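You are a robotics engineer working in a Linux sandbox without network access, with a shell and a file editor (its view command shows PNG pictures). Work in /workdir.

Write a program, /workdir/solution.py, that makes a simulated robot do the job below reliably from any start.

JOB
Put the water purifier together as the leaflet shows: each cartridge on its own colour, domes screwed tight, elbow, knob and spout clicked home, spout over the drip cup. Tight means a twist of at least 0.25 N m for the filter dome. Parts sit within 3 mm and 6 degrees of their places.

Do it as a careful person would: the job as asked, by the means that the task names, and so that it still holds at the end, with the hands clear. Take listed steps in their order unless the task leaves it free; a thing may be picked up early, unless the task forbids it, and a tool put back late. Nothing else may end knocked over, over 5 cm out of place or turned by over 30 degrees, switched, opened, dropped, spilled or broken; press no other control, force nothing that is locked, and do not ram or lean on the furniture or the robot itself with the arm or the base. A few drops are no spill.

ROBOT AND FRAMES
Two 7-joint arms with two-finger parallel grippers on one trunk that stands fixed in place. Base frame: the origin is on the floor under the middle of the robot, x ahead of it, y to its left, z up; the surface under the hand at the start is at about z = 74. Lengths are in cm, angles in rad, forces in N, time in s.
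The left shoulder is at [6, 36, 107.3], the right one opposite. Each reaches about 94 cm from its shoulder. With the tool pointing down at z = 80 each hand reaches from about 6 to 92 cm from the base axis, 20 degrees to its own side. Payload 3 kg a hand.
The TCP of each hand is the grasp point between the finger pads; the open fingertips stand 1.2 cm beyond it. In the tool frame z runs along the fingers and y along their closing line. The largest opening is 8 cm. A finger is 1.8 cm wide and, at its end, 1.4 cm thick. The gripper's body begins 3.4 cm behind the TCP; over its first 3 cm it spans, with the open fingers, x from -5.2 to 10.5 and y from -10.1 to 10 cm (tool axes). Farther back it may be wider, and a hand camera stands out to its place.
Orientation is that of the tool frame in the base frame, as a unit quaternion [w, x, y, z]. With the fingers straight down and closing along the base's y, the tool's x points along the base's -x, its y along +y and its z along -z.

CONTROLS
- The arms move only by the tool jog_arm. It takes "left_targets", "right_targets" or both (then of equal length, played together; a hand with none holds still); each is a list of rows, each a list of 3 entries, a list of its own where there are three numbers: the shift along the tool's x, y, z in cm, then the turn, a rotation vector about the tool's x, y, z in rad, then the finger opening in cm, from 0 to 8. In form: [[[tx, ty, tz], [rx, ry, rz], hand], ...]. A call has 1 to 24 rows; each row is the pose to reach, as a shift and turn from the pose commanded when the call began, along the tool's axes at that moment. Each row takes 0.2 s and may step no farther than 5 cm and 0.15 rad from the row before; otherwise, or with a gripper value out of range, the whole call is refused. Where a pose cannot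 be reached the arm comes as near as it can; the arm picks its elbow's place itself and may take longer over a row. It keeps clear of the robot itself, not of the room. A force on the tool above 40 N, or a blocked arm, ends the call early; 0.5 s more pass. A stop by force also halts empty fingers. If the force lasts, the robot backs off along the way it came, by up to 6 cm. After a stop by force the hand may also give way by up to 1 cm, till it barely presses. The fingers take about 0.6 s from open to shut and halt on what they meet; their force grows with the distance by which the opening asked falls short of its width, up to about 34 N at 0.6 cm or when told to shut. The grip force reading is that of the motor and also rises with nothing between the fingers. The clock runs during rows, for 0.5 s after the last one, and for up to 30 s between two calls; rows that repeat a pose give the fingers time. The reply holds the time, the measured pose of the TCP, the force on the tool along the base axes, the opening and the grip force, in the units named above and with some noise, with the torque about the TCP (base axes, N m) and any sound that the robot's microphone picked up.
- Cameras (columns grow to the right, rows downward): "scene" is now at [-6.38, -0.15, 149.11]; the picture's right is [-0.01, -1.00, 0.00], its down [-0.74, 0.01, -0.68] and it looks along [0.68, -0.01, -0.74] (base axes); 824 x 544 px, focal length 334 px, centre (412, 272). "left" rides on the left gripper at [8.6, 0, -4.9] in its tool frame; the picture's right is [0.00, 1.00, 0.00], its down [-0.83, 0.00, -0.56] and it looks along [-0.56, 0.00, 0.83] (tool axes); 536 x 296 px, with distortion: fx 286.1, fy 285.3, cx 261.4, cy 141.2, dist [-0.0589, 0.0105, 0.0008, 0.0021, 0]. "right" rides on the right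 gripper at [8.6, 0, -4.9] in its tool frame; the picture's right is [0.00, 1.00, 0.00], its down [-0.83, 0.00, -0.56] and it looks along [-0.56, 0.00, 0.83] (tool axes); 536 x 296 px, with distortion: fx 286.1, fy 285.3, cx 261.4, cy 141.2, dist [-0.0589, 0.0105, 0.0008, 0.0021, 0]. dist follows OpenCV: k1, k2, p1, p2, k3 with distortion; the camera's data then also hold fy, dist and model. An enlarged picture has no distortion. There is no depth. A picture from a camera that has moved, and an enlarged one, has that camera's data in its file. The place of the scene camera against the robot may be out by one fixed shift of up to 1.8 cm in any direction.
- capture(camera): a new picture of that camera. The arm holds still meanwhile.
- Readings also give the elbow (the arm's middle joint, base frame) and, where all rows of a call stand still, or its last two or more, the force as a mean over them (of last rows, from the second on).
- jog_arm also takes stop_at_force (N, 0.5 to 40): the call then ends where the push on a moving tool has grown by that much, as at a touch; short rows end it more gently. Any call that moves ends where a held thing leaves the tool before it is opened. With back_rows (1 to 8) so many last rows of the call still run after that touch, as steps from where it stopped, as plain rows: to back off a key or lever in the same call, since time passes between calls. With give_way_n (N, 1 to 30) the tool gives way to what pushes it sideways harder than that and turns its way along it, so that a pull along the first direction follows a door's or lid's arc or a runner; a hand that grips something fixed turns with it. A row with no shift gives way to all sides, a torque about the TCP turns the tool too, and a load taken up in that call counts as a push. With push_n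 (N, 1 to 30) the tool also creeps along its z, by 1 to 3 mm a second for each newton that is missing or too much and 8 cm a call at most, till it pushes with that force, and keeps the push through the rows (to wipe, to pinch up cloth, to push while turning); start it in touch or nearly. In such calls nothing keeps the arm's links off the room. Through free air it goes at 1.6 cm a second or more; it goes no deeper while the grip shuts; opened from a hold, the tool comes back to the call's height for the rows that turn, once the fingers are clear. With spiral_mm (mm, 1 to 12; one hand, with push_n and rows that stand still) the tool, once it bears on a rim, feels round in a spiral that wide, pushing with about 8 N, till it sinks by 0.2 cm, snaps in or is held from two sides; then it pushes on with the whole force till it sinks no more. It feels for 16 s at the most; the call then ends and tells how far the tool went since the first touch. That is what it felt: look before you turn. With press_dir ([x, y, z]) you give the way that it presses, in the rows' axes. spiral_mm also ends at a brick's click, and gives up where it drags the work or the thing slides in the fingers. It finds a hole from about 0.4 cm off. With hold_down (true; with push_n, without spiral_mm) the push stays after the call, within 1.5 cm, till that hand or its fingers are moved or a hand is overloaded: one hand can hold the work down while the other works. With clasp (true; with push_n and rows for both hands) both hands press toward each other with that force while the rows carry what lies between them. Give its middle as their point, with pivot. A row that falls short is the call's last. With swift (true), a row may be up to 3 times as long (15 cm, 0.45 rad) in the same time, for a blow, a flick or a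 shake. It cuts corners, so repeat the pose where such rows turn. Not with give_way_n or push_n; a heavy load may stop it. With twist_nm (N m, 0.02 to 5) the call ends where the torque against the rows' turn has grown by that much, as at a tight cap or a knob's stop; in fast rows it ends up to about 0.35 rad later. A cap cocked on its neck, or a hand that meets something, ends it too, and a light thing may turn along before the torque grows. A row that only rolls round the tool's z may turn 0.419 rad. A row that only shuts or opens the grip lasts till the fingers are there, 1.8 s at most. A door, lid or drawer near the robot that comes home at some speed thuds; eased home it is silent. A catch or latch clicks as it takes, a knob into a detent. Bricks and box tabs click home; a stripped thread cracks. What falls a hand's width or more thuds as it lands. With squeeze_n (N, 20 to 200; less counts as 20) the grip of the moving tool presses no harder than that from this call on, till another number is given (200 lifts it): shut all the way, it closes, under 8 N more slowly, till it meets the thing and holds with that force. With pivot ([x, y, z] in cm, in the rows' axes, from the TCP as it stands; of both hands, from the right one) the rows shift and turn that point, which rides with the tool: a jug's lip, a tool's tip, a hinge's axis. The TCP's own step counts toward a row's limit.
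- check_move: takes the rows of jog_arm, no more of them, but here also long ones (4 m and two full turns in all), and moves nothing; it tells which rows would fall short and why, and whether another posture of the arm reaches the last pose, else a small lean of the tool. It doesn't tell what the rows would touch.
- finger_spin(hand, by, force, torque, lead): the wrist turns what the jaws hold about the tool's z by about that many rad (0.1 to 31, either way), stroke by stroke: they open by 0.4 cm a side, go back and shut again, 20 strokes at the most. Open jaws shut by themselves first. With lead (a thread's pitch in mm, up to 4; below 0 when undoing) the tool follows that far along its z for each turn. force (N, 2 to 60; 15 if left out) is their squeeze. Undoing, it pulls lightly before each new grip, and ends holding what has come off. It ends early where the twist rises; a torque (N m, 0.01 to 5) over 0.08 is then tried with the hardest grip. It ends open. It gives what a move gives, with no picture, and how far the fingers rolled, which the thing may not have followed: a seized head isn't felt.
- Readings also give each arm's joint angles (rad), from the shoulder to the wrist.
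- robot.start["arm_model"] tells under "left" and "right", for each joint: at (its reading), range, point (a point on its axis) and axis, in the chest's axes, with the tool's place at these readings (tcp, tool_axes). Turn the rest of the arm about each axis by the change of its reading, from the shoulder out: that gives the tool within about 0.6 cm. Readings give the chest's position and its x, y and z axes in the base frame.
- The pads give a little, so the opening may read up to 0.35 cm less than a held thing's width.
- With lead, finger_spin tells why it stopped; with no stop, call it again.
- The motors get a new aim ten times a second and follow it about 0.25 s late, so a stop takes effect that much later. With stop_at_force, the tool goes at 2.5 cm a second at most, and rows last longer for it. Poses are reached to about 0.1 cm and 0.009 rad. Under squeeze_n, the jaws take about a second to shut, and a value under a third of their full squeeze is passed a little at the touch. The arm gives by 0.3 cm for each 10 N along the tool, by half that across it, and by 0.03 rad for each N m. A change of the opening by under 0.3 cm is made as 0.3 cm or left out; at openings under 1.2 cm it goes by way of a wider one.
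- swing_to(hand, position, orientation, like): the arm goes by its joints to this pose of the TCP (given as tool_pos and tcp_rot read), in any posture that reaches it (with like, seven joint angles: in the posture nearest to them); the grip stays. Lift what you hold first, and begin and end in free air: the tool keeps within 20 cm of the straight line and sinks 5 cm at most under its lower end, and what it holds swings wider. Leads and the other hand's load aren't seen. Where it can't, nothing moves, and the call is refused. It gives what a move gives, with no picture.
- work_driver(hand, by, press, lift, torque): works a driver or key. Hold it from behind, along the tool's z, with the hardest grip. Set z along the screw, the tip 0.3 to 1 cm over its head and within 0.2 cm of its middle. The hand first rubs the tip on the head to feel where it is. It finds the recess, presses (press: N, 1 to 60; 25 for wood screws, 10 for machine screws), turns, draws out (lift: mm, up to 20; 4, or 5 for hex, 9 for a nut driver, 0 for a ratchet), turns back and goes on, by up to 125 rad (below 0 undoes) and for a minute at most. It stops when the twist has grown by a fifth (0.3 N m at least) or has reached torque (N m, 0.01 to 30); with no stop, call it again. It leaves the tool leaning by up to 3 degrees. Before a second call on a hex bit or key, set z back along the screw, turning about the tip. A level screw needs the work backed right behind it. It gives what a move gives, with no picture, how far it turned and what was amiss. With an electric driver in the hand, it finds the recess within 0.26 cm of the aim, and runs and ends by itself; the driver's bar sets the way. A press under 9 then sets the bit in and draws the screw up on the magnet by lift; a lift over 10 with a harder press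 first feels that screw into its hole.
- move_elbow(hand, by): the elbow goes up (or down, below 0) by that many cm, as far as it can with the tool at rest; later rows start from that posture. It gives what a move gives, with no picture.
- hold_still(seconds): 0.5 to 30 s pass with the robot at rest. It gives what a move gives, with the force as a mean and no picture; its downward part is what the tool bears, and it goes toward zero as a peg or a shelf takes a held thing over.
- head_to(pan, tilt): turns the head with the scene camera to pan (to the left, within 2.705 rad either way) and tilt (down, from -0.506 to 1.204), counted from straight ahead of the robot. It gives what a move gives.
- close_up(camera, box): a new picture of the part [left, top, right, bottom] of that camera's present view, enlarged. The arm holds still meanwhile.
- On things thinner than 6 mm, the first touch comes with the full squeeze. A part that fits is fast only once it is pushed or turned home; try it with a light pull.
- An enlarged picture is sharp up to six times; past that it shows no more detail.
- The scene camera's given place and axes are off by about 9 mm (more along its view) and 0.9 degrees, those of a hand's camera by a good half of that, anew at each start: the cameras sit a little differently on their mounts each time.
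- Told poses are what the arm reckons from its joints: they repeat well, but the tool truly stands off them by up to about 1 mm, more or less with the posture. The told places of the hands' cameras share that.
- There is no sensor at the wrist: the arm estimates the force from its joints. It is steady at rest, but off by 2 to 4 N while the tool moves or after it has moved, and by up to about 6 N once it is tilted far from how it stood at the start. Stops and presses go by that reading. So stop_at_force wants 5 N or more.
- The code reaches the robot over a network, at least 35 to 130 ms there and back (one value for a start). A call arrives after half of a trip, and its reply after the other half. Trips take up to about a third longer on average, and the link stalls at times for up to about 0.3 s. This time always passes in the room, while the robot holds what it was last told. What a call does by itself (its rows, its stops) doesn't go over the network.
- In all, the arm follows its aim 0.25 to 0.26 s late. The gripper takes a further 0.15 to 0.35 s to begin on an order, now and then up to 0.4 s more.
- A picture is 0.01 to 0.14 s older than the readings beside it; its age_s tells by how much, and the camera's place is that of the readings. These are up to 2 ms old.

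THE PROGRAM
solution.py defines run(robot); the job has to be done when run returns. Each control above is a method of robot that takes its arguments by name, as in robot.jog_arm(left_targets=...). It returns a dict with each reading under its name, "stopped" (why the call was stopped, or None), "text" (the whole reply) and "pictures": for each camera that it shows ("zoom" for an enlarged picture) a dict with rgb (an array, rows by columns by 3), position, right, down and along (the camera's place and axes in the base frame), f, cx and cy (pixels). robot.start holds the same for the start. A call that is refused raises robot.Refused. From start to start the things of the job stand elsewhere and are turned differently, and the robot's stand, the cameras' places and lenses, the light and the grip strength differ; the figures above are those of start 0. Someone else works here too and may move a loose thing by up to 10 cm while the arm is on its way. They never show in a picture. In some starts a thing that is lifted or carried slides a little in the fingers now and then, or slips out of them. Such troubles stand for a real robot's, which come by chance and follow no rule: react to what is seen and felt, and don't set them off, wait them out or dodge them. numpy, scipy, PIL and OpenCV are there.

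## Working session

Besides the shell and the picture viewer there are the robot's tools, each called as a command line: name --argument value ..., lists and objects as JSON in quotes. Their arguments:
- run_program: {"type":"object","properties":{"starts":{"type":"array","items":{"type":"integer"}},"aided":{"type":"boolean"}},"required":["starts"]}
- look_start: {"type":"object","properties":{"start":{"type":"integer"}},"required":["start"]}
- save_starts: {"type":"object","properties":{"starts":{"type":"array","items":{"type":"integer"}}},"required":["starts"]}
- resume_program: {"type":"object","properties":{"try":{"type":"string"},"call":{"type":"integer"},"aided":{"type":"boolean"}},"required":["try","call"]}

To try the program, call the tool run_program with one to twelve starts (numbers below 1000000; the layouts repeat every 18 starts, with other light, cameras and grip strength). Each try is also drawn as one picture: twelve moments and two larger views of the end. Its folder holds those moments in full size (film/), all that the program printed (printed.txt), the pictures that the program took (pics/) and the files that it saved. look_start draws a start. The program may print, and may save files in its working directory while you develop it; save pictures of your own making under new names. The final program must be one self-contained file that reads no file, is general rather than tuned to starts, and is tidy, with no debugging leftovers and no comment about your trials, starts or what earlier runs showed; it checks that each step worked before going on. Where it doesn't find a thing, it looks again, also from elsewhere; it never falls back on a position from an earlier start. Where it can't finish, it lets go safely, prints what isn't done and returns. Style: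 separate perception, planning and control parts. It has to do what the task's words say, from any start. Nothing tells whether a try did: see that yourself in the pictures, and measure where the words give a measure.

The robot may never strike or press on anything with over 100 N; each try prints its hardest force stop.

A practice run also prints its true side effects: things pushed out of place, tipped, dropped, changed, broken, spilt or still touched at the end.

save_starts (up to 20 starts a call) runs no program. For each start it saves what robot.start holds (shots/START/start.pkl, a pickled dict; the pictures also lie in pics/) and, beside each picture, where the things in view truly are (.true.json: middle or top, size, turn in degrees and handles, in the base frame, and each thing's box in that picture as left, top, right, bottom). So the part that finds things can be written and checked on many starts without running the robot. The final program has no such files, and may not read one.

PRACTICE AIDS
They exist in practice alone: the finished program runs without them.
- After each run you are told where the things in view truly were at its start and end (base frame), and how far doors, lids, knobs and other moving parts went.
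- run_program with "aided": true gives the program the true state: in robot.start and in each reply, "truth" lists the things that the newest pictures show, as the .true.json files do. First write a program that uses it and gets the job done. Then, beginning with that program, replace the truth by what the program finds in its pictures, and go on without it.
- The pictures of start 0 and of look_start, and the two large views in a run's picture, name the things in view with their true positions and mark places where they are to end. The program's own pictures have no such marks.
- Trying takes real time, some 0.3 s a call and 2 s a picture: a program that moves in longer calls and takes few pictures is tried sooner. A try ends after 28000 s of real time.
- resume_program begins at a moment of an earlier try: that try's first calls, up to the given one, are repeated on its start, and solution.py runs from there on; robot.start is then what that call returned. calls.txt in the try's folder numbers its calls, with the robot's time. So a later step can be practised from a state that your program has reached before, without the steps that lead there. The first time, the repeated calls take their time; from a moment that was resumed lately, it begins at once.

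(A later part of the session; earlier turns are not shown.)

```bash
cd /workdir && cat src/j_sight.py
```

```text
# ======================================================================================
# Perception: choosing where to look, and keeping the world up to date
# ======================================================================================

BASE_MARKS = np.array([frame[:3, 3] for frame in (*NECKS, ELBOW_SOCKET, SPOUT_SOCKET, KNOB_STEM, CUP_RIM)])
WORK_AREA = np.array([(x, y, z) for x in (-58, 45) for y in (-36, 32) for z in (0, 8)])      # round the base
ON_THE_TABLE = np.array([1, 1, 0.01, 3e-4, 3e-4, 0.1])       # how the base's pose may be off, for each cm of shift


class Sight:
    """Finds things with all three cameras."""

    def __init__(self, rig, world, planner):
        self.rig, self.world, self.planner = rig, world, planner

    # ---- Views ----

    def go_and_look(self, points, distance, hands=HANDS, earlier=(), then=None, thing=None, apart=0.6):
        """Takes a hand to where it sees the points well; returns that hand."""
        choices = []
        for hand in sorted(hands, key=lambda hand: hand != self.rig.busy_hand):
            if not choices or choices[0][0] > 2.5:
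                marks = points[spread_over(9, len(points))]
                cost, posture = self.planner.viewpoint(hand, marks, distance, earlier, then, thing, apart)
                choices.append((cost + 1.5 * (hand != self.rig.busy_hand), hand, posture))
        _, hand, posture = min(choices, key=lambda choice: choice[0])
        if posture is None:
            raise Setback("no place to look from")
        self.rig.travel(self.planner, hand, posture)
        return hand

    def focus(self, views, thing):
        """Lets everything but the thing hide what lies behind it in the views."""
        held = [solid for hand, load in self.rig.loads.items() if load
                for solid in carried(self.rig.tool(hand) @ load.frame, load.thing.kind.shape.solids)]
        return [view.cover(self.world.obstacles(thing, *self.planner.held_things()), held) for view in views]

    def close_views(self, thing, visit=None):
        """Views of a part from two sides, taken on the way to a visit if one is planned."""
        hands, then, views = [visit.hand] if visit else HANDS, visit and visit.posture, []
        for _ in range(2):
            try:
                hands = [self.go_and_look(thing.hull, 14 + 1.5 * thing.kind.shape.size, hands, views, then, thing)]
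            except Setback:
                if not views:
                    raise
                break
            views += self.focus([self.rig.hand_view(hands[0], thing.hull, 2.5)], thing)
        return views

    # ---- The base and the cameras ----

    def find_fixtures(self):
        """Finds the base, the leaflet and the table in a wide view."""
        world, view = self.world, self.rig.scene_view()
        if view.table_tone is None:
            view.learn_table_tone(flat_grid((40, -35), (85, 35), 1, TABLE_Z).reshape(-1, 3))
        world.things = [thing for thing in world.things if thing.kind is not LEAFLET]
        if not (world.the(BASE) or find_fixture(world, BASE, view)):
            raise Setback("the purifier's base is not in sight")
        find_fixture(world, LEAFLET, view)
        find_table(world, view)
        return view

    def measure_base(self, hand, doubt, calibrating=False):
        """Measures the base from several sides. While calibrating, that also tells how the hand's camera sits."""
        world, camera = self.world, self.rig.cameras[hand] if calibrating else None
        base, views, close_ups, seen = world.the(BASE), [], [], []
        spread = ON_THE_TABLE * (3.0 if doubt else 0.04)
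        for distance in (30, 22, 22, 24, 26, 28):
            view = self.rig.hand_view(self.go_and_look(apply(base.pose, BASE_MARKS), distance, [hand], views, apart=1.0))
            if view.table_tone is None:
                view.cover(claimed=world.solids()).learn_table_tone(world.table_points(0.7, 3))
            views += self.focus([view], base)
            match = best_fit(BASE.shape, self.guesses_round(base, max(doubt, 0.5)), [view], (0.3, 0.3, 0.3, 0.008, 0.008, 0.015), 3)
            log_match("calibrate", BASE, match, [view])  # DEV
            marks = apply(match.pose, BASE_MARKS)
            marks = marks[view.shows(marks)]
            if match.score < LIKELY or not len(marks):
                continue
            for mark in marks[np.argsort(view.project(marks)[0][:, 0])][np.unique([0, len(marks) // 2, len(marks) - 1])]:
                close_ups += self.focus([self.rig.hand_view(hand, mark[None], 4.5)], base)
                near = refine(BASE.shape, match.pose, close_ups[-1:], (0.1, 0.1, 0.1, 0.002, 0.002, 0.004), reaches=(0.12, 0.08))
                seen.append(sightings(BASE.shape, near, close_ups[-1], 0.06))
            prior, doubt = pose((*base.pose[:2, 3], TABLE_Z), turn(turn_vector(base.pose[:3, :3])[2] * EZ)), 1.0
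            world.move(base, adjust(BASE.shape, base.pose, seen, prior, spread, 1.0, camera))
            if len(close_ups) >= (11 if calibrating else 5):
                world.move(base, refine(BASE.shape, base.pose, close_ups, spread, prior, (0.12, 0.08, 0.06), camera))
                log_match("calibrated", BASE, judged(BASE.shape, base.pose, close_ups), close_ups)  # DEV
                if camera: say("mount", offset_of(camera.mount_error, np.eye(4), np.zeros(3)).round(3), "rms", [round(float(np.median(np.abs(misses(base.pose, s)))), 3) for s in seen])  # DEV
                world.doubt = 0.0
                return
        raise Setback(f"the {hand} camera does not show the base well")

    def hands_by_nearness(self, thing):
        return sorted(HANDS, key=lambda hand: norm(self.rig.arms[hand].shoulder - thing.centre))

    def guesses_round(self, thing, reach):
        """The thing's pose, shifted and turned on its support by up to about that much."""
        shifts = flat_grid((-reach, -reach), (reach, reach), 0.4).reshape(-1, 3)
        turns = np.outer(np.linspace(-1, 1, 2 * int(reach) + 1) * 0.025 * int(reach), EZ)
        return nudged(thing.pose, np.array([(*shift, *twist) for shift in shifts for twist in turns]), thing.centre)

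    def calibrate_scene(self, view):
        """Puts the scene camera right by the base, whose pose is known."""
        base = self.world.the(BASE)
        match = best_fit(BASE.shape, self.guesses_round(base, 6.0), [view], (0.4, 0.4, 0.5, 0.01, 0.01, 0.02), 2)
        adjust(BASE.shape, base.pose, [sightings(BASE.shape, match.pose, view, 0.1)], base.pose, np.zeros(6), 3, view.camera)
        refine(BASE.shape, base.pose, [view], np.zeros(6), camera=view.camera)
        log_match("scene", BASE, judged(BASE.shape, base.pose, [view]), [view])  # DEV

    def survey(self):
        """The first look round: fixtures, cameras and parts."""
        world = self.world
        world.things, world.doubt = [], FIRST_DOUBT
        with suppress(Setback):
            self.find_fixtures()
        self.rig.park(self.planner)
        world.things = []
        self.find_fixtures()
        mosaic = self.rig.mosaic(apply(world.the(BASE).pose, WORK_AREA))
        wide = self.rig.scene_view()
        for hand in self.hands_by_nearness(world.the(BASE)):
            self.measure_base(hand, 1.5 * world.doubt, calibrating=True)
        self.calibrate_scene(mosaic)
        world.things = [world.the(BASE)]
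        find_fixture(world, LEAFLET, wide)
        find_table(world, wide)
        for kind in (BOARD, BLOCK):
            find_fixture(world, kind, mosaic)
        self.read_paint(mosaic)
        find_parts(world, mosaic)
        fit_wall(world, mosaic)
        self.complete(mosaic)
        world.clutter = clutter_in(world, wide)

    def read_paint(self, view):
        """Reads which colour is painted round each neck."""
        base, tones = self.world.the(BASE), []
        circle = apply(spin(np.linspace(0, 2 * np.pi, 60)), np.array([np.mean(PAINT_RADII), 0, DECK - NECKS[0][2, 3]]))
        for neck in NECKS:
            values, seen = view.cover(base.solids).tones_at(apply(base.pose @ neck, circle))
            tones.append(np.median(values[seen] if seen.any() else values, 0))
        brightness, warmth, _ = np.transpose(tones)
        orange = int(warmth.argmax())
        black, white = sorted(set(range(3)) - {orange}, key=lambda index: brightness[index])
        self.world.paint = {black: "black", white: "white", orange: "orange"}

    # ---- Parts ----

    def verify(self):
        """Checks the doubtful parts from close by; tells whether all of them were there."""
        count = len(self.world.parts)
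        for part in self.world.parts:
            if part.score < SURE and not self.inspect(part):
                self.world.discard(part)
        return len(self.world.parts) == count

    def search(self, view, fallen, amid_clutter=False):
        """Enters and checks the missing parts that the view shows; tells whether the kit is whole then."""
        for _ in range(3):
            find_parts(self.world, view, fallen, amid_clutter)
            if self.verify():
                break
        return not self.world.missing()

    def complete(self, view, fallen=False):
        """Enters the missing parts that the view shows, and looks from above for the rest."""
        world, base = self.world, self.world.the(BASE)
        spots = world.table_points(3.0, 1.0)
        spots = spots[(np.abs(apply(inverse(base.pose), spots) - WORK_AREA.mean(0)) < np.ptp(WORK_AREA, axis=0)).all(1)
                      & (norm(spots - base.centre) < 62)]
        unseen = np.where(view.cover(world.obstacles()).shows(spots + EZ / 2), 0.1, 1.0)
        unseen *= np.where(np.min([distances(solid, spots + 0.2 * EZ) for solid in world.solids()], 0) > 0, 1, 0.1)
        unseen *= ramp(norm(spots - base.centre), 75, 35)
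        near, views = norm(spots[:, None] - spots) < 13, [view]
        for _ in range(14):
            if self.search(views[-1], fallen):
                return
            patch = near[(near @ unseen).argmax()]
            with suppress(Setback):
                views.append(self.rig.hand_view(self.go_and_look(spots[patch], 32), spots[patch], 4))
                unseen[views[-1].cover(world.obstacles()).shows(spots + EZ / 2)] *= 0.05
            unseen[patch] *= 0.2
        for view in reversed(views):
            if self.search(view, fallen, amid_clutter=True):
                return

    def review(self):
        """Checks from afar where everything is, and finds again what has moved."""
        world = self.world
        self.rig.park(self.planner)
        mosaic = self.rig.mosaic(apply(world.the(BASE).pose, WORK_AREA))
        for kind in (BASE, BOARD, BLOCK):
            fixture = world.the(kind)
            if fixture is None or fixture.score < SURE or self.contradicts(mosaic, fixture):
                find_fixture(world, kind, mosaic)
                if kind is BASE:
                    self.measure_base(self.hands_by_nearness(fixture)[0], 1.0)
                    fixture.score = 1.0
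        for part in world.parts:
            if self.contradicts(mosaic, part, 0.25 if part.home else 0.4):
                part.score = 0.0
            if part.home and part.score < SURE:
                self.check_seat(part)
        world.mirages = []
        self.complete(mosaic, fallen=True)

    def inspect(self, thing, visit=None):
        """Measures a part's pose in two close views; tells whether it was there."""
        views = self.close_views(thing, visit)
        match = local_fit(self.world, thing, views)
        log_match("inspect", thing.kind, match, views)  # DEV
        if not borne_out(thing.kind, match, views):
            return False
        thing.pose, thing.score = match.pose, 1.0
        self.world.clutter = [box for box in self.world.clutter if distances(box, thing.centre) > 1.0]
        return True

    def refresh(self, thing, visit):
        """Measures a part on the way to a visit, and any other that seems to have moved."""
        thing.score = 0.0
        self.inspect(thing, visit)
        self.watch(self.rig.busy_hand)
        for part in self.world.parts:
            if part.score < SURE and (part is thing or not self.inspect(part)):
                raise Setback(f"the {part.kind.name} is not where it was")

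    def watch(self, hand):
        """Takes a wide look, and comes to doubt the loose parts that it should show and does not."""
        view, held = self.rig.hand_view(hand), self.planner.held_things()
        for part in self.world.parts:
            if not part.home and part not in held and norm(part.centre - view.eye) < 50:
                match = judged(part.kind.shape, part.pose, self.focus([view], part), 0.25)
                if match.share > 0.6 and match.score < .25: say('watch', DEVLOG['n'], part.kind.name, '%.2f' % match.score)  # DEV
                if match.share > 0.6 and match.score < 0.4 * LIKELY:
                    part.score = 0.0

    # ---- Checks ----

    def match_in(self, views, thing, spread=0.15):
        """How a thing's pose fits the views, once it has been put right a little."""
        shape, sway = thing.kind.shape, spread / thing.kind.shape.size
        match = judged(shape, refine(shape, thing.pose, self.focus(views, thing), np.repeat([spread, sway], 3)), views)
        log_match("glance", thing.kind, match, views, thing.pose)  # DEV
        return match

    def contradicts(self, view, thing, tolerance=0.4):
        """Whether the view shows the thing's place, and the thing is not there."""
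        shape, match = thing.kind.shape, self.match_in([view], thing)
        absent = match.score < 0.7 * LIKELY and snugness(shape, match.pose, [view]) < 0.5
        return match.share > 0.3 and (absent or norm(apply(match.pose, shape.centre) - thing.centre) > tolerance)

    def confirm(self, hand, thing):
        """Makes sure that a thing is still where it was measured."""
        if self.contradicts(self.rig.hand_view(hand, thing.hull), thing):
            thing.score = 0.0
            raise Setback(f"the {thing.kind.name} has moved")

    def check_seat(self, part):
        """Measures a fitted part against the base from two sides; if it is off its place, it counts as loose again."""
        base, shape, views = self.world.the(BASE), part.kind.shape, self.close_views(part)
        self.measure_seat(self.rig.busy_hand, base, np.array([*part.centre[:2], TABLE_Z + DECK]))
        match = seated_fit(shape, part.pose, self.focus(views, part))
        offset = misplacement(shape, match.pose, part.pose)
        log_match("check", part.kind, match, views, part.pose)  # DEV
        astray = norm(offset[:3]) > 0.3 or norm(offset[3:]) > np.radians(6)
        if match.share > 0.4 and (astray or snugness(shape, match.pose, views) < 0.4):
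            part.home, part.pose, part.score = None, match.pose, 0.0
        else:
            part.score = 1.0

    def measure_load(self, hand):
        """Measures how the part sits in the fingers."""
        load, tool = self.rig.loads[hand], self.rig.tool(hand)
        shape = load.thing.kind.shape
        view = self.rig.hand_view(hand, apply(tool @ load.frame, shape.hull))
        view.told = inverse(tool) @ view.told
        match = held_fit(shape, load.frame, view)
        log_match("in hand", load.thing.kind, match, [view], load.frame)  # DEV
        if snugness(shape, match.pose, [view]) > 0.4:
            self.rig.loads[hand] = load._replace(frame=match.pose)

    def measure_seat(self, hand, seat, around):
        """Measures a seat's pose round a point, as the hand sees it past its load; a fitted part, by way of the base."""
        view = self.rig.hand_view(hand, around + flat_grid((-3, -3), (3, 3), 3).reshape(-1, 3), 3)
        fixture = self.world.the(BASE) if seat.home else seat
        frame = slid_fit(fixture.kind.shape, fixture.pose, self.focus([view], fixture))
        log_match("seat", fixture.kind, judged(fixture.kind.shape, frame, [view]), [view], fixture.pose)  # DEV
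        self.world.move(fixture, frame)
        if seat.home:
            before = seat.pose  # DEV
            seat.pose = play_fit(seat.kind.shape, frame @ seat.home.place, self.focus([view], seat))
            log_match("seat", seat.kind, judged(seat.kind.shape, seat.pose, [view]), [view], before)  # DEV
```

```bash
cd /workdir && sed -n 1,386p src/g_world.py
```

```text
# ======================================================================================
# Perception: what is known of the table and the things on it
# ======================================================================================

SURE, LIKELY = 0.5, 0.28      # scores of a match
SEAM = 0.3                    # width of the dark seam between the table and the wall
FIRST_DOUBT = 4.0             # how far off things may be before the cameras are calibrated
SLIDE = (0.1, 0.1, 0.002, 0, 0, 0.002)        # how far a pose strays when a thing slides a little
SIDEWAYS = np.array([EX, EY, -EX, -EY])


class Thing:
    """A part or a fixture at its pose."""

    def __init__(self, kind, frame, score=1.0):
        self.kind, self.pose, self.score = kind, frame, score
        self.home = None           # the step of the job by which it has been fitted

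    @property
    def solids(self):
        return carried(self.pose, self.kind.shape.solids)

    @property
    def hull(self):
        return apply(self.pose, self.kind.shape.hull)

    @property
    def centre(self):
        return apply(self.pose, self.kind.shape.centre)

    @property
    def rolls(self):
        """Whether it is a long round thing on its side."""
        return self.kind.shape.fold > 1 and self.kind.shape.size > 4 and abs(self.pose[2, 2]) < 0.3


def flat_grid(low, high, step, z=0.0):
    x, y = np.meshgrid(*(np.arange(low[i], high[i] + 1e-6, step) for i in (0, 1)), indexing="ij")
    return np.stack([x, y, np.full_like(x, z)], -1)


class World:
    def __init__(self):
        self.things = []
        self.table, self.table_bounds = pose((0, 0, TABLE_Z)), np.array([(20.0, -85.0), (115.0, 70.0)])
        self.walls, self.clutter = [], []
        self.paint = {}            # the colour round each neck
        self.mirages = []          # matches that a closer look did not bear out
        self.doubt = FIRST_DOUBT   # how far off all of this may be

    def all_of(self, *kinds):
        return [thing for thing in self.things if thing.kind in kinds]

    def the(self, kind):
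        return next(iter(self.all_of(kind)), None)

    @property
    def parts(self):
        return self.all_of(*KIT)

    def missing(self):
        """The kinds of the kit, as often as a part of that kind is still to be found."""
        return [kind for index, kind in enumerate(KIT) if KIT[:index + 1].count(kind) > len(self.all_of(kind))]

    def discard(self, part):
        self.things.remove(part)
        self.mirages.append(part)

    def doubt_all_under(self, thing):
        for part in self.parts:
            if norm((part.centre - thing.centre)[:2]) < 1.5:
                part.score = 0.0

    def move(self, thing, frame):
        """Gives a thing a new pose; the base takes along all that is fitted on it."""
        for part in self.parts if thing.kind is BASE else ():
            if part.home:
                part.pose = frame @ inverse(thing.pose) @ part.pose
        thing.pose = frame

    def solids(self, *without):
        return [solid for thing in self.things if thing not in without for solid in thing.solids]

    def obstacles(self, *without):
        """All that the robot has to keep clear of, but the table top."""
        return self.solids(*without) + self.walls + self.clutter

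    def tall_obstacles(self):
        return self.walls + self.clutter + [solid for leaflet in self.all_of(LEAFLET) for solid in leaflet.solids]

    def table_top(self, height=0.0):
        return cuboid((self.table_bounds[0, 0] - 3, -200, -30), (200, 200, height), self.table)

    def slab(self, *without):
        """The table with the room that parts may take up on it."""
        return self.table_top(self.ceiling(*without) - TABLE_Z)

    def ceiling(self, *without):
        """The height of the tallest part."""
        tops = [thing.hull[:, 2].max() for thing in self.parts if thing not in without]
        return max(tops + [TABLE_Z + DOME_HEIGHT])

    def holes(self):
        return [(thing, thing.pose @ hole) for kind, holes in ((BOARD, BOARD_HOLES), (BLOCK, BLOCK_HOLES))
                for thing in self.all_of(kind) for hole in holes]

    def table_points(self, step, margin=0.0):
        grid = flat_grid(self.table_bounds[0] + margin, self.table_bounds[1] - margin, step)
        return apply(self.table, grid.reshape(-1, 3))

    def inset(self, points):
        """How far points are from the table's front edge."""
        return apply(inverse(self.table), points)[..., 0] - self.table_bounds[0, 0]

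    def overlap(self, kind, frames, *without):
        """How deep the inside of a part at these poses reaches into the known things."""
        inside = [solid.frame[:3, 3] for solid in kind.shape.solids if solid.frame[2, 3] > 0]
        points = apply(frames, kind.shape.hull if kind is RING else np.array(inside))
        depths = [-distances(solid, points).min(-1) for solid in self.solids(*without)]
        return np.max(depths + [np.zeros(frames.shape[:-2])], 0)


class Ground:
    """The heights of the fixtures' tops over the table."""
    CELL, CORNER = 0.2, np.array([-10.0, -120.0])
    SLOPES = np.array(list(itertools.product((0, -1, 1), repeat=2)))

    def __init__(self, world):
        self.heights = np.zeros((1100, 800), np.float32)
        boxes = [solid for thing in world.all_of(BASE, BOARD, BLOCK) for solid in thing.solids]
        for corners in sorted(map(hull_points, boxes), key=lambda corners: corners[:, 2].max()):
            outline = cv2.convexHull(np.round((corners[:, :2] - self.CORNER) / self.CELL).astype(np.int32))
            cv2.fillConvexPoly(self.heights, outline, float(corners[:, 2].max() - TABLE_Z))

    def rested(self, shape, frame, spots):
        """A rest pose set down on each spot of the table, lifted and tipped where it comes to lie on a fixture."""
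        frames, balance = pose(spots) @ frame, apply(frame, shape.balance)
        hull = apply(frame, shape.hull)
        hull = hull[np.argsort(hull[:, 2])]
        feet = hull[np.unique(np.round(hull[:, :2] * 3.5 / shape.size), axis=0, return_index=True)[1]]
        cells = np.round((spots[:, None, :2] + feet[:, :2] - self.CORNER) / self.CELL).astype(int)
        needed = self.heights[cells[..., 1].clip(0, 1099), cells[..., 0].clip(0, 799)] - feet[:, 2]
        some = np.nonzero(needed.max(1) > 0.1)[0]
        if len(some):
            slopes, rows = np.zeros((len(some), 2)), np.arange(len(some))
            for step in (0.25, 0.15, 0.08, 0.04):
                tried = slopes[:, None] + step * self.SLOPES
                lifts = (needed[some, None] - tried @ (feet - balance)[:, :2].T).max(-1)
                slopes = tried[rows, lifts.argmin(1)]
            steps = np.column_stack([0 * slopes, lifts.min(1), slopes[:, 1], -slopes[:, 0], 0 * rows])
            frames[some] = nudged(frames[some], steps, spots[some] + balance)
        return frames


def colour_mask(view, colour, reach):
    """At half size, how much the picture has of the colour within so many pixels. Metal shows by its edges."""
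    if COLOURS[colour] == "metal":
        return view.edge_map(reach).max(0)[1::2, 1::2] / np.float32(255)
    return cv2.dilate(likeness(view, view.tones[1::2, 1::2], colour), np.ones((int(reach / 2) + 1,) * 2, np.uint8))


def rough_guesses(kind, rests, view, spots, step, ground=None, count=20000):
    """The rest poses on the spots at which the view has most of the kind's colours."""
    shape, scale = kind.shape, view.scale_at(spots.mean(0))
    probes = shape.skin[spread_over(14, len(shape.skin))]
    colours, which = np.unique(probes[:, 3].astype(int), return_inverse=True)
    masks = np.stack([colour_mask(view, colour, 0.8 * step * scale) for colour in colours])
    masks = np.maximum(masks, 0.5 * SHEEN[colours, None, None])
    amount = cv2.blur(masks.max(0) - masks.min(), (int(0.75 * shape.size * scale) + 1,) * 2)
    found = []
    for rest in rests:
        row, column, _ = view.cells(*view.project(spots + apply(rest, shape.centre)))
        near = spots[amount[row // 2 - 1, column // 2 - 1] > 0.05]
        for frame in kind.headings(rest, min(0.25, 1.4 * step / shape.size)) @ rest:
            frames = ground.rested(shape, frame, near) if ground else pose(near) @ frame
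            row, column, seen = view.cells(*view.project(apply(frames, probes[:, :3])))
            values = np.where(seen, masks[which, row // 2 - 1, column // 2 - 1], 0.4).mean(1) * (seen.mean(1) > 0.3)
            best = np.argsort(-values)[:min(np.sum(values > 0.5), count // 8)]
            found.append((values[best], near[best], frames[best]))
    values, places, frames = (np.concatenate(column) for column in zip(*found))
    patches = np.floor(places / (4 * step)) @ (1e6, 1e3, 1)
    order = np.lexsort((-values - 0.02 * RANDOM.random(len(values)), patches))
    rank = np.arange(len(order)) - np.searchsorted(patches[order], patches[order])
    return frames[order[np.argsort((rank + 3) / values[order] ** 4)[:count]]]


def fixture_spread(kind):
    step = 0.08 * kind.shape.size
    return np.array([0.6 * step, 0.6 * step, 0.03, 0, 0, 0.07])


def find_fixture(world, kind, view):
    """Looks for the base, the leaflet or a piece of wood, and enters it or its new pose."""
    view.cover(claimed=[solid for thing in world.things if thing.kind not in KIT + [kind] for solid in thing.solids])
    spots, base = world.table_points(max(0.08 * kind.shape.size, 0.6)), world.the(BASE)
    if base is not None:
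        spots = spots[norm(spots - base.centre) < (15 if kind is BASE else 45)]
    guesses = rough_guesses(kind, kind.rests, view, spots, 0.08 * kind.shape.size)
    if kind is LEAFLET:
        guesses = guesses[guesses[:, 0, 2] < -0.5]
    if len(guesses):
        match = best_fit(kind.shape, guesses, [view], fixture_spread(kind), count=6)
        log_match("fixture", kind, match, [view])  # DEV
        if match.score > 0.22 and world.the(kind):
            world.move(world.the(kind), match.pose)
            world.the(kind).score = 1.0
        elif match.score > 0.22:
            world.things.append(Thing(kind, match.pose))
    return world.the(kind)


def find_table(world, view):
    """Fits the table's outline. Walls are taken to stand along its edges, but for the front one."""
    grid = flat_grid((5, -110), (135, 90), 0.5, TABLE_Z).reshape(-1, 3)
    tones, seen = view.cover(claimed=world.solids()).tones_at(grid)
    worth = np.where(seen, likeness(view, tones, COLOURS.index("table")) - 0.4, -0.02)

    def outline(heading):
        places = grid[:, :2] @ turn(heading * EZ)[:2, :2]
        bounds, total = np.array([(45.0, -15.0), (75.0, 25.0)]), 0
        for axis in (0, 1, 0, 1):
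            within = (places[:, 1 - axis] > bounds[0, 1 - axis]) & (places[:, 1 - axis] < bounds[1, 1 - axis])
            sums = np.cumsum(np.bincount(((places[within, axis] + 200) * 4).astype(int), worth[within], 1600))
            last = np.argmax(sums - np.minimum.accumulate(sums))
            first = np.argmin(sums[:last + 1])
            bounds[:, axis], total = np.array([first + 1, last + 1]) / 4 - 200, sums[last] - sums[first]
        return total, heading, bounds

    heading = max(outline(heading)[:2] for heading in np.arange(-0.6, 0.6, 0.04))[1]
    _, heading, bounds = max((outline(heading + change) for change in np.arange(-0.04, 0.04, 0.004)), key=lambda o: o[0])
    world.table, world.table_bounds = pose((0, 0, TABLE_Z)) @ spin(heading), bounds
    (_, right), (back, left) = bounds
    world.walls = [cuboid((-100, right - 30, -30), (back + 30, right, 150), world.table),
                   cuboid((back, right - 30, -30), (back + 30, left + 100, 150), world.table)]


def fit_wall(world, view):
    """Puts the side wall exactly on the line where the table's hue ends."""
    (front, right), (back, _) = world.table_bounds
    grid = flat_grid((front + 2, right - 3), (back - 5, right + 2), 0.05)[::8]
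    tones, seen = view.cover(claimed=world.solids()).tones_at(apply(world.table, grid))
    hues = cv2.blur(tones[..., 1:] * (1, 4), (3, 5))
    steps = np.minimum(norm(np.roll(hues, 3, 1) - np.roll(hues, -3, 1)), 0.4)
    steps *= cv2.erode(seen.astype(np.uint8), np.ones((5, 9), np.uint8))
    ends = np.array(list(itertools.product(range(5, grid.shape[1] - 5), repeat=2)))
    lines = np.round(np.linspace(*ends.T, len(grid))).astype(int)
    first, last = ends[np.take_along_axis(steps, lines, 1).sum(0).argmax()]
    along = grid[-1, last] - grid[0, first]
    seam = world.table @ pose(grid[0, first]) @ spin(np.arctan2(along[1], along[0]))
    world.walls[0] = cuboid((-150, -30, -30), (150, -SEAM, 150), seam)


def sunken(kind, frame):
    """Whether a part at this pose would reach into the table."""
    return apply(frame, kind.shape.hull)[:, 2].min() < TABLE_Z - 0.6


def borne_out(kind, match, views, slack=0.0):
    """Whether the views bear a match out. Bare metal that does not stand upright is easily seen where there is none."""
    least = 1.15 if kind in BARE_METAL and match.pose[2, 2] < 0.95 else 0.82
    return match.score + snugness(kind.shape, match.pose, views) > least - slack


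def resting_fit(kind, guesses, views, count=4):
    """The best match near the rest poses; the part is taken to lie otherwise only if that fits much better."""
    sway = min(0.2, 0.8 / kind.shape.size)
    match = best_fit(kind.shape, guesses, views, (0.3, 0.3, 0.02, 0.1 * sway, 0.1 * sway, 0.12), count)
    for _ in range(3 if match.score > 0.2 else 0):
        leaning = best_fit(kind.shape, match.pose[None], views, (0.25, 0.25, 0.25, sway, sway, 0.1))
        if leaning.score < 1.1 * match.score or sunken(kind, leaning.pose):
            break
        match = leaning
    return match


def find_parts(world, view, fallen=False, amid_clutter=False):
    """Looks for the parts that are missing, the clearest first, and enters them."""
    step, base, ground, guesses = 0.5, world.the(BASE), Ground(world), {}
    spots = world.table_points(step, -1.0)
    spots = spots[(norm(spots - base.centre) < 70) & (np.abs(view.project(spots)[0] - (view.width / 2, view.height / 2))
                                                      < (0.6 * view.width, 0.7 * view.height)).all(1)]
    spots = spots[fallen | (distances(base.solids[0], spots + EZ) > 0.5)]
    for least in (SURE, (SURE + LIKELY) / 2, LIKELY) if len(spots) else ():
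        for kind in world.missing():
            claimed = [solid for part in world.parts for solid in part.solids]
            claimed += [cylinder(1.3, -1.4, 0, base.pose @ ELBOW_SOCKET)]
            if kind in BARE_METAL:
                claimed += [solid for leaflet in world.all_of(LEAFLET) for solid in leaflet.solids]
                claimed += [] if amid_clutter else clutter_in(world, view, 120)
            view.cover(world.solids(*world.parts) + world.walls, claimed)
            if kind not in guesses:
                frames = [rough_guesses(kind, kind.rests if fallen else kind.usual_rests, view, spots, step, ground)]
                frames += [hole @ kind.headings(tilted(90), 0.12) for _, hole in world.holes() * kind.plug]
                frames = np.concatenate(frames)
                values = scores(kind.shape, frames, [view], 0.4)[0] if len(frames) else np.zeros(0)
                guesses[kind] = frames[np.argsort(-values)[:1500]]
            frames = guesses[kind][world.overlap(kind, guesses[kind]) < 0.3]
            for other in world.all_of(kind) + [mirage for mirage in world.mirages if mirage.kind is kind]:
                frames = frames[norm(apply(frames, kind.shape.centre) - other.centre) > 2.0]
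            if len(frames):
                match = resting_fit(kind, frames, [view], 6)
                log_match("find", kind, match, [view])  # DEV
                if match.score < least or match.share < 0.4 or world.overlap(kind, match.pose) > 0.5:
                    continue
                if kind not in BARE_METAL:
                    world.things.append(Thing(kind, match.pose, match.score))
                elif borne_out(kind, match, [view], 0.2):
                    world.things.append(Thing(kind, match.pose, LIKELY))


def local_fit(world, thing, views):
    """The best match for a part near where it is thought to be, however it rests."""
    kind, shape, ground = thing.kind, thing.kind.shape, Ground(world)
    sway = min(0.25, 0.8 / shape.size)
    free = best_fit(shape, thing.pose[None], views, (0.3, 0.3, 0.25, sway, sway, sway))
    spots = flat_grid(thing.centre - 1.2, thing.centre + 1.2, 0.4, TABLE_Z).reshape(-1, 3)
    choices = [] if sunken(kind, free.pose) else [(free.score / 1.1, free)]
    for rests, odds in ((kind.usual_rests, 1.0), (kind.rests[len(kind.usual_rests):], 0.7)):
        guesses = [ground.rested(shape, frame, spots) for rest in rests
                   for frame in kind.headings(rest, min(0.25, 0.7 / shape.size)) @ rest]
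        guesses += [hole @ kind.headings(tilted(90), 0.08) for _, hole in world.holes() * (kind.plug and odds == 1)
                    if norm(hole[:3, 3] - thing.pose[:3, 3]) < 3]
        if guesses:
            match = resting_fit(kind, np.concatenate(guesses), views)
            choices.append((match.score * odds, match))
    return max(choices, key=lambda choice: choice[0])[1]


def slips(frame, reach):
    """The poses of a part between the pads, which let it shift along them and turn about their closing line."""
    shifts = np.arange(-reach, reach + 0.3, 0.25)
    steps = [(x, 0, z, 0, tip, 0) for x in shifts[:-1] for z in shifts[shifts > -0.6] for tip in np.linspace(-0.3, 0.3, 13)]
    return nudged(frame, np.array(steps), np.zeros(3))


def held_fit(shape, frame, view):
    """The match of a part in the fingers; only where it fits badly is it looked for far from its expected pose."""
    spread = np.array([0.12, 0.04, 0.12, 0.015, 0.04, 0.015])
    near = wary_fit(shape, frame, slips(frame, 1.0), [view], spread, spread * (2, 1, 2, 1, 5, 1))
    worth = closeness(shape, near.pose, [view])
    if worth > 0.5:
        return near
    far = best_fit(shape, slips(frame, min(2.5, shape.size / 2)), [view], np.repeat([0.2, 0.04], 3))
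    return far if closeness(shape, far.pose, [view]) > worth + 0.15 else near


def seated_fit(shape, place, views):
    """The match of a part that should sit at a place, but may stand higher, beside it or askew."""
    shifts = np.vstack([flat_grid((-1.2, -1.2), (1.2, 1.2), 0.3, z).reshape(-1, 3) for z in np.arange(0, 2, 0.3)])
    sway = min(0.2, 0.6 / shape.size)
    askew = best_fit(shape, pose(shifts) @ place, views, (0.25, 0.25, 0.25, sway, sway, sway)).pose
    return wary_fit(shape, place, np.array([askew]), views, np.repeat([0.12, 0.02], 3), np.repeat([0.6, sway], 3))


def slid_fit(shape, frame, views):
    """The pose of a fixture that may have slid a little; the old one if the views do not show it well."""
    fits = [refine(shape, frame, views, SLIDE)]
    if snugness(shape, fits[0], views) < 0.7:
        fits += [refine(shape, pose(shift) @ frame, views, SLIDE) for shift in 0.35 * SIDEWAYS]
    best = max(fits, key=lambda fit: snugness(shape, fit, views) + 0.08 * (fit is fits[0]))
    return best if snugness(shape, best, views) > 0.6 else frame


def play_fit(shape, place, views):
    """The pose of a part that stands at a place with some play."""
    starts = [place, *(pose(0.2 * SIDEWAYS) @ place)]
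    fits = [refine(shape, start, views, SLIDE, reaches=(0.15, 0.1, 0.06)) for start in starts]
    return max(fits, key=lambda fit: closeness(shape, fit, views))


def clutter_in(world, view, least_area=0):
    """Boxes round what else the view shows on the table."""
    grid = flat_grid(world.table_bounds[0] + 2, world.table_bounds[1] + (-2, 30), 1.0)
    tones, seen = view.cover(claimed=world.solids()).tones_at(apply(world.table, grid))
    foreign = (seen & (likeness(view, tones, COLOURS.index("table")) < 0.3)).astype(np.uint8)
    foreign = cv2.morphologyEx(cv2.morphologyEx(foreign, cv2.MORPH_CLOSE, np.ones((3, 3), np.uint8)),
                               cv2.MORPH_OPEN, np.ones((6, 6), np.uint8))
    count, labels = cv2.connectedComponents(foreign)
    boxes = []
    for label in range(1, count):
        points = grid[labels == label]
        height = 5.0 if len(points) < 1000 else 28.0
        for front in np.arange(points[:, 0].min(), points[:, 0].max(), 10) if len(points) > least_area else ():
            strip = points[(points[:, 0] >= front) & (points[:, 0] <= front + 10)]
            boxes.append(cuboid(strip.min(0) - (1, 1, 0), strip.max(0) + (0, 0, height), world.table))
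    return boxes
```

```bash
cd /workdir && grep -nE "SETBACK|PLAN|find.*ring|inspect.*ring|check.*ring" runs/042_start143/log.txt | cut -c1-170 | head -90
```

```text
44: 173 find #33 sealing ring 0.79 sh1.00 sn0.98 e9898899 [50.92, -7.94, 75.77] tilt 0 
45: 173 find #33 sealing ring 0.57 sh1.00 sn0.97 e6584699 [50.21, -22.93, 75.77] tilt 0 
46: 173 find #33 sealing ring 0.57 sh1.00 sn0.97 e6484799 [50.56, -15.44, 75.77] tilt 1 
78: 356 inspect #45 sealing ring 0.75 sh1.00 sn0.92 e8898898 [50.88, -8.12, 75.71] tilt 1 
81: 367 inspect #48 sealing ring 0.71 sh1.00 sn0.79 e7788898 [50.45, -15.61, 75.74] tilt 2 
84: 378 inspect #51 sealing ring 0.75 sh1.00 sn0.87 e8788899 [50.27, -23.12, 75.78] tilt 0 
85: 381 PLAN sealing ring | sealing ring 2.2 right grip 0 lean 0 carry goal clock 158.1
110: 442 check #62 sealing ring 0.75 sh0.76 sn0.96 e9999999 [73.72, -11.18, 77.0] tilt 1 moved [-0.04, 0.09, -0.06, 0.51, -0.27, 0.0]
113: 456 inspect #64 sealing ring 0.75 sh1.00 sn0.83 e8898799 [50.55, -15.61, 75.72] tilt 1 
116: 466 inspect #67 sealing ring 0.75 sh1.00 sn0.93 e8788899 [50.93, -8.1, 75.83] tilt 1 
117: 468 PLAN sealing ring | sealing ring 1.9 right grip 0 lean 1 carry goal clock 200.8
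142: 525 check #78 sealing ring 0.48 sh0.65 sn0.75 e8909894 [73.11, -21.26, 77.02] tilt 0 moved [-0.02, -0.06, -0.04, -0.22, -0.16, -0.0]
145: 535 inspect #80 sealing ring 0.74 sh1.00 sn0.71 e8788899 [50.62, -15.61, 75.73] tilt 1 
147: 537 PLAN sealing ring | sealing ring 2.2 right grip 3 lean 1 carry goal clock 235.9
160: 570 SETBACK the right hand did not get where it should (stopped in row 8 (right hand): the held thing left the tool; the commanded pose is now the measured one)
186: 592 find #87 sealing ring 0.18 sh0.55 sn0.68 e4820059 [72.09, -20.15, 78.17] tilt 19 
187: 592 find #87 sealing ring 0.17 sh0.70 sn0.53 e4233349 [70.92, -21.49, 79.02] tilt 30 
188: 592 find #87 sealing ring 0.18 sh0.54 sn0.71 e1017449 [71.77, -21.72, 78.13] tilt 18 
190: 602 find #88 sealing ring 0.15 sh0.17 sn0.47 e0032073 [87.78, -29.43, 74.27] tilt 1 
191: 602 find #88 sealing ring 0.14 sh0.16 sn0.50 e0002083 [87.5, -30.91, 74.24] tilt 1 
192: 602 find #88 sealing ring 0.16 sh0.17 sn0.59 e0022082 [87.58, -30.62, 74.27] tilt 1 
194: 605 find #89 sealing ring 0.08 sh0.47 sn0.49 e8400128 [86.56, 11.2, 74.26] tilt 3 
195: 605 find #89 sealing ring 0.07 sh0.49 sn0.44 e3300028 [86.53, 11.27, 74.26] tilt 1 
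196: 605 find #89 sealing ring 0.08 sh0.47 sn0.50 e3400128 [86.55, 11.24, 74.26] tilt 1 
201: 623 find #90 sealing ring 0.12 sh0.49 sn0.48 e0330264 [46.15, -60.14, 74.25] tilt 3 
202: 624 find #90 sealing ring 0.12 sh0.49 sn0.56 e0230264 [46.11, -60.14, 74.28] tilt 2 
203: 624 find #90 sealing ring 0.13 sh0.47 sn0.60 e2002173 [107.87, -61.97, 74.26] tilt 1 
205: 631 find #91 sealing ring 0.18 sh0.28 sn0.62 e9000176 [109.24, -31.31, 74.26] tilt 1 
206: 631 find #91 sealing ring 0.15 sh0.53 sn0.79 e7000276 [108.98, -32.88, 74.23] tilt 2 
207: 631 find #91 sealing ring 0.13 sh0.53 sn0.46 e7000175 [108.91, -33.46, 74.24] tilt 1 
211: 649 find #93 sealing ring 0.13 sh0.28 sn0.56 e4000239 [91.72, -4.56, 74.23] tilt 1 
212: 649 find #93 sealing ring 0.13 sh0.31 sn0.33 e3000248 [90.93, -8.14, 74.26] tilt 1 
213: 649 find #93 sealing ring 0.12 sh0.25 sn0.47 e2000237 [92.07, -3.1, 74.24] tilt 1 
215: 656 find #94 sealing ring 0.18 sh0.66 sn0.42 e6002296 [39.61, 5.74, 74.24] tilt 2 
216: 656 find #94 sealing ring 0.15 sh0.66 sn0.46 e2002296 [39.76, 5.8, 74.28] tilt 2 
217: 656 find #94 sealing ring 0.17 sh0.66 sn0.41 e6002296 [39.6, 5.73, 74.26] tilt 2 
219: 664 find #95 sealing ring 0.12 sh0.29 sn0.47 e5000415 [91.49, -6.09, 74.27] tilt 1 
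220: 664 find #95 sealing ring 0.13 sh0.29 sn0.47 e4000525 [91.45, -6.0, 74.26] tilt 2 
221: 664 find #95 sealing ring 0.12 sh0.26 sn0.29 e4000517 [91.36, -7.52, 74.25] tilt 1 
227: 683 find #96 sealing ring 0.20 sh0.20 sn0.67 e4454086 [45.83, -56.0, 74.28] tilt 3 
228: 683 find #96 sealing ring 0.20 sh0.21 sn0.63 e4518086 [45.81, -56.02, 74.25] tilt 1 
229: 683 find #96 sealing ring 0.20 sh0.20 sn0.70 e4444086 [45.82, -56.0, 74.29] tilt 2 
231: 689 find #97 sealing ring 0.17 sh0.46 sn0.36 e4601258 [45.87, -55.55, 74.25] tilt 1 
232: 689 find #97 sealing ring 0.14 sh0.47 sn0.30 e1200178 [45.95, -55.88, 74.24] tilt 3 
233: 689 find #97 sealing ring 0.14 sh0.35 sn0.41 e4300148 [68.1, -34.96, 77.04] tilt 1 
235: 695 find #98 sealing ring 0.21 sh0.30 sn0.71 e4750067 [77.09, -7.11, 76.22] tilt 35 
236: 695 find #98 sealing ring 0.22 sh0.24 sn0.71 e4680068 [77.16, -7.08, 76.27] tilt 34 
237: 695 find #98 sealing ring 0.22 sh0.28 sn1.00 e4680068 [77.07, -6.81, 76.24] tilt 37 
242: 715 find #100 sealing ring 0.10 sh0.30 sn0.20 e0000055 [107.5, -0.55, 74.25] tilt 0 
243: 715 find #100 sealing ring 0.11 sh0.25 sn0.62 e0000053 [108.37, -0.92, 74.25] tilt 2 
244: 715 find #100 sealing ring 0.13 sh0.19 sn0.89 e0400056 [106.97, -0.85, 74.26] tilt 0 
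248: 731 find #101 sealing ring 0.14 sh0.15 sn0.33 e0002082 [91.13, -39.05, 74.24] tilt 2 
249: 731 find #101 sealing ring 0.12 sh0.11 sn0.50 e0001072 [91.05, -38.93, 74.27] tilt 1 
250: 731 find #101 sealing ring 0.13 sh0.19 sn0.44 e0001073 [91.12, -38.99, 74.25] tilt 1 
251: 731 find #101 sealing ring 0.12 sh0.21 sn0.67 e0200054 [108.0, -0.99, 74.25] tilt 1 
252: 731 find #101 sealing ring 0.12 sh0.23 sn0.46 e0200053 [108.53, -1.0, 74.23] tilt 1 
253: 731 find #101 sealing ring 0.13 sh0.23 sn0.90 e0500065 [107.34, -0.89, 74.25] tilt 0 
254: 731 find #101 sealing ring 0.14 sh0.36 sn0.88 e3560029 [76.94, -7.01, 76.24] tilt 35 
255: 731 find #101 sealing ring 0.23 sh0.15 sn0.00 e9880069 [77.37, -7.18, 76.26] tilt 35 
256: 731 find #101 sealing ring 0.23 sh0.24 sn0.83 e8680067 [77.09, -7.21, 76.25] tilt 35 
257: 731 find #101 sealing ring 0.16 sh0.50 sn0.34 e3600258 [45.95, -55.53, 74.26] tilt 1 
258: 731 find #101 sealing ring 0.17 sh0.49 sn0.34 e2302268 [45.97, -55.52, 74.27] tilt 1 
259: 731 find #101 sealing ring 0.16 sh0.47 sn0.33 e3500258 [45.89, -55.57, 74.24] tilt 1 
260: 732 find #101 sealing ring 0.20 sh0.19 sn0.52 e4540087 [45.83, -55.99, 74.24] tilt 1 
261: 732 find #101 sealing ring 0.20 sh0.23 sn0.74 e5428085 [45.8, -56.03, 74.25] tilt 2 
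262: 732 find #101 sealing ring 0.19 sh0.25 sn0.61 e4650066 [45.83, -55.91, 74.27] tilt 2 
263: 732 find #101 sealing ring 0.13 sh0.24 sn0.40 e6000525 [91.57, -6.06, 74.26] tilt 0 
264: 732 find #101 sealing ring 0.14 sh0.29 sn0.35 e4000445 [91.45, -5.97, 74.26] tilt 2 
265: 732 find #101 sealing ring 0.13 sh0.26 sn0.33 e6000517 [91.37, -7.43, 74.26] tilt 2 
266: 732 find #101 sealing ring 0.16 sh0.66 sn0.46 e3002296 [39.66, 5.76, 74.25] tilt 1 
267: 732 find #101 sealing ring 0.18 sh0.66 sn0.46 e6002296 [39.63, 5.73, 74.26] tilt 2 
268: 732 find #101 sealing ring 0.16 sh0.66 sn0.49 e3002296 [39.76, 5.76, 74.27] tilt 3 
269: 732 find #101 sealing ring 0.13 sh0.28 sn0.47 e3000338 [91.75, -4.52, 74.24] tilt 0 
270: 732 find #101 sealing ring 0.14 sh0.28 sn0.53 e4000239 [91.72, -4.61, 74.26] tilt 0 
271: 733 find #101 sealing ring 0.12 sh0.29 sn0.44 e3000239 [91.71, -4.66, 74.25] tilt 1 
272: 733 find #101 sealing ring 0.16 sh0.47 sn0.40 e4000195 [109.23, -33.61, 74.26] tilt 0 
273: 733 find #101 sealing ring 0.16 sh0.53 sn0.57 e8000166 [108.85, -33.08, 74.22] tilt 1 
274: 733 find #101 sealing ring 0.14 sh0.53 sn0.61 e6000166 [108.89, -33.19, 74.24] tilt 1 
275: 733 find #101 sealing ring 0.13 sh0.26 sn0.56 e0170046 [82.5, -55.35, 74.22] tilt 2 
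276: 733 find #101 sealing ring 0.13 sh0.25 sn0.47 e0180046 [82.48, -55.31, 74.26] tilt 2 
277: 733 find #101 sealing ring 0.13 sh0.47 sn0.68 e2002073 [107.88, -61.95, 74.26] tilt 1 
278: 733 find #101 sealing ring 0.09 sh0.49 sn0.38 e6300128 [86.56, 11.19, 74.26] tilt 1 
279: 733 find #101 sealing ring 0.08 sh0.46 sn0.46 e1500028 [86.56, 11.2, 74.26] tilt 1 
280: 733 find #101 sealing ring 0.09 sh0.50 sn0.44 e6300128 [86.57, 11.17, 74.27] tilt 1 
281: 734 find #101 sealing ring 0.15 sh0.17 sn0.44 e0041075 [87.76, -29.25, 74.26] tilt 3 
282: 734 find #101 sealing ring 0.14 sh0.19 sn0.65 e0002073 [87.62, -30.2, 74.25] tilt 2 
283: 734 find #101 sealing ring 0.15 sh0.17 sn0.35 e0022073 [87.77, -29.41, 74.26] tilt 0 
284: 734 find #101 sealing ring 0.17 sh0.57 sn0.62 e3036359 [71.74, -21.7, 78.15] tilt 21 
285: 734 find #101 sealing ring 0.17 sh0.56 sn0.60 e0037549 [71.79, -21.74, 78.12] tilt 19 
286: 734 find #101 sealing ring 0.15 sh0.57 sn0.69 e3710059 [72.09, -20.16, 78.15] tilt 19 
```

```bash
cd /workdir && grep -nE "SETBACK|PLAN|inspect.*orange" runs/042_start141/log.txt | cut -c1-170 | head -40; head -c 600 runs/042_start141/calls.txt; wc -l runs/042_start141/calls.txt
```

```text
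113: 413 PLAN sealing ring | sealing ring 2.2 right grip 3 lean 1 carry goal clock 177.2
142: 482 PLAN sealing ring | sealing ring 2.7 right grip 3 lean 0 carry goal clock 210.5
171: 546 PLAN sealing ring | sealing ring 3.2 right grip 3 lean 0 carry goal clock 244.4
200: 619 PLAN white cartridge | white cartridge 1.1 right grip 0 lean 1 carry goal clock 280.2
232: 710 PLAN black cartridge | black cartridge 0.9 right grip 0 lean 0 carry goal clock 322.0
260: 779 inspect #120 orange cartridge 0.72 sh1.00 sn0.85 e8798899 [47.52, 11.73, 78.27] tilt 0 
261: 780 PLAN orange cartridge | orange cartridge 1.0 right grip 0 lean 0 carry goal clock 357.3
272: 810 SETBACK the right hand was stopped on its way: stopped in row 12 (right hand): the held thing left the tool; the commanded pose is now the measured one
303: 846 inspect #128 orange cartridge 0.58 sh1.00 sn0.59 e5886599 [57.95, -25.51, 78.44] tilt 101 
307: 866 inspect #130 orange cartridge 0.57 sh1.00 sn0.84 e9889869 [57.89, -25.61, 78.63] tilt 89 
308: 868 SETBACK no orange cartridge can be taken to its place
337: 902 inspect #134 orange cartridge 0.57 sh1.00 sn0.51 e6767689 [57.92, -25.81, 78.62] tilt 98 
338: 904 PLAN orange cartridge | orange cartridge 27.6 left grip 15 lean 55 roll_out ([53.7, -22.6, 79.2], None) clock 426.8
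352: 956 inspect #138 orange cartridge 0.56 sh1.00 sn0.81 e8988869 [57.08, -25.77, 78.64] tilt 90 
353: 958 SETBACK no orange cartridge can be taken to its place
381: 995 inspect #142 orange cartridge 0.60 sh1.00 sn0.95 e9998869 [57.09, -25.76, 78.54] tilt 89 
382: 997 PLAN orange cartridge | orange cartridge 28.0 right grip 15 lean 45 roll_out ([54.7, -30.5, 78.5], None) clock 479.4
392:1044 inspect #146 orange cartridge 0.65 sh1.00 sn0.91 e9899979 [57.95, -25.53, 78.6] tilt 89 
393:1046 SETBACK no orange cartridge can be taken to its place
421:1076 inspect #150 orange cartridge 0.59 sh1.00 sn0.60 e6767699 [58.1, -25.52, 78.34] tilt 80 
422:1078 PLAN orange cartridge | orange cartridge 31.8 left grip 15 lean 35 roll_out ([54.3, -21.9, 77.6], None) clock 525.1
439:1144 inspect #154 orange cartridge 0.71 sh1.00 sn0.90 e9789889 [57.92, -25.36, 78.58] tilt 89 
440:1145 SETBACK no orange cartridge can be taken to its place
466:1175 inspect #158 orange cartridge 0.73 sh1.00 sn0.91 e9899989 [57.9, -25.38, 78.59] tilt 89 
467:1176 SETBACK no orange cartridge can be taken to its place
493:1207 inspect #162 orange cartridge 0.51 sh1.00 sn0.63 e6778679 [57.96, -25.56, 78.51] tilt 94 
494:1209 PLAN orange cartridge | orange cartridge 31.0 left grip 15 lean 45 roll_out ([53.9, -22.2, 78.8], None) clock 597.9
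510:1273 inspect #166 orange cartridge 0.72 sh1.00 sn0.85 e9898889 [55.82, -25.85, 78.59] tilt 90 
511:1276 PLAN orange cartridge | orange cartridge 26.9 right grip 15 lean 30 roll_out ([51.8, -22.3, 78.6], None) clock 637.9
521:1318 inspect #170 orange cartridge 0.09 sh1.00 sn0.30 e2122147 [55.67, -25.54, 81.33] tilt 7 
523:1319 SETBACK the orange cartridge is not where it was
551:1352 inspect #174 orange cartridge 0.10 sh1.00 sn0.28 e2112147 [55.71, -25.52, 81.31] tilt 8 
557:1364 inspect #176 orange cartridge 0.70 sh1.00 sn0.81 e8998889 [57.81, -25.15, 78.61] tilt 90 
559:1372 inspect #178 orange cartridge 0.71 sh1.00 sn0.84 e8998889 [57.79, -25.17, 78.63] tilt 90 
560:1374 SETBACK no orange cartridge can be taken to its place
1 0.1 s capture
2 6.6 s jog_arm
3 8.1 s swing_to
4 11.2 s jog_arm
5 11.3 s capture
6 12.5 s capture
7 12.6 s close_up
8 12.7 s close_up
9 12.7 s close_up
10 12.8 s close_up
11 12.8 s close_up
12 12.9 s close_up
13 13.2 s capture
14 17.1 s jog_arm
15 17.1 s close_up
16 17.5 s close_up
17 17.6 s close_up
18 17.7 s close_up
19 21.8 s jog_arm
20 21.9 s close_up
21 22.0 s close_up
22 22.1 s close_up
23 22.2 s close_up
24 27.3 s jog_arm
25 30.2 s jog_arm
26 30.3 s close_up
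27 30.5 s close_up
28 30.5 s close_up
29 30.6 s close_up
30 33.1 s jog_arm
31 33.1 s close_up
32 33.4 s close_up
33 33.5 s close483 runs/042_start141/calls.txt
```

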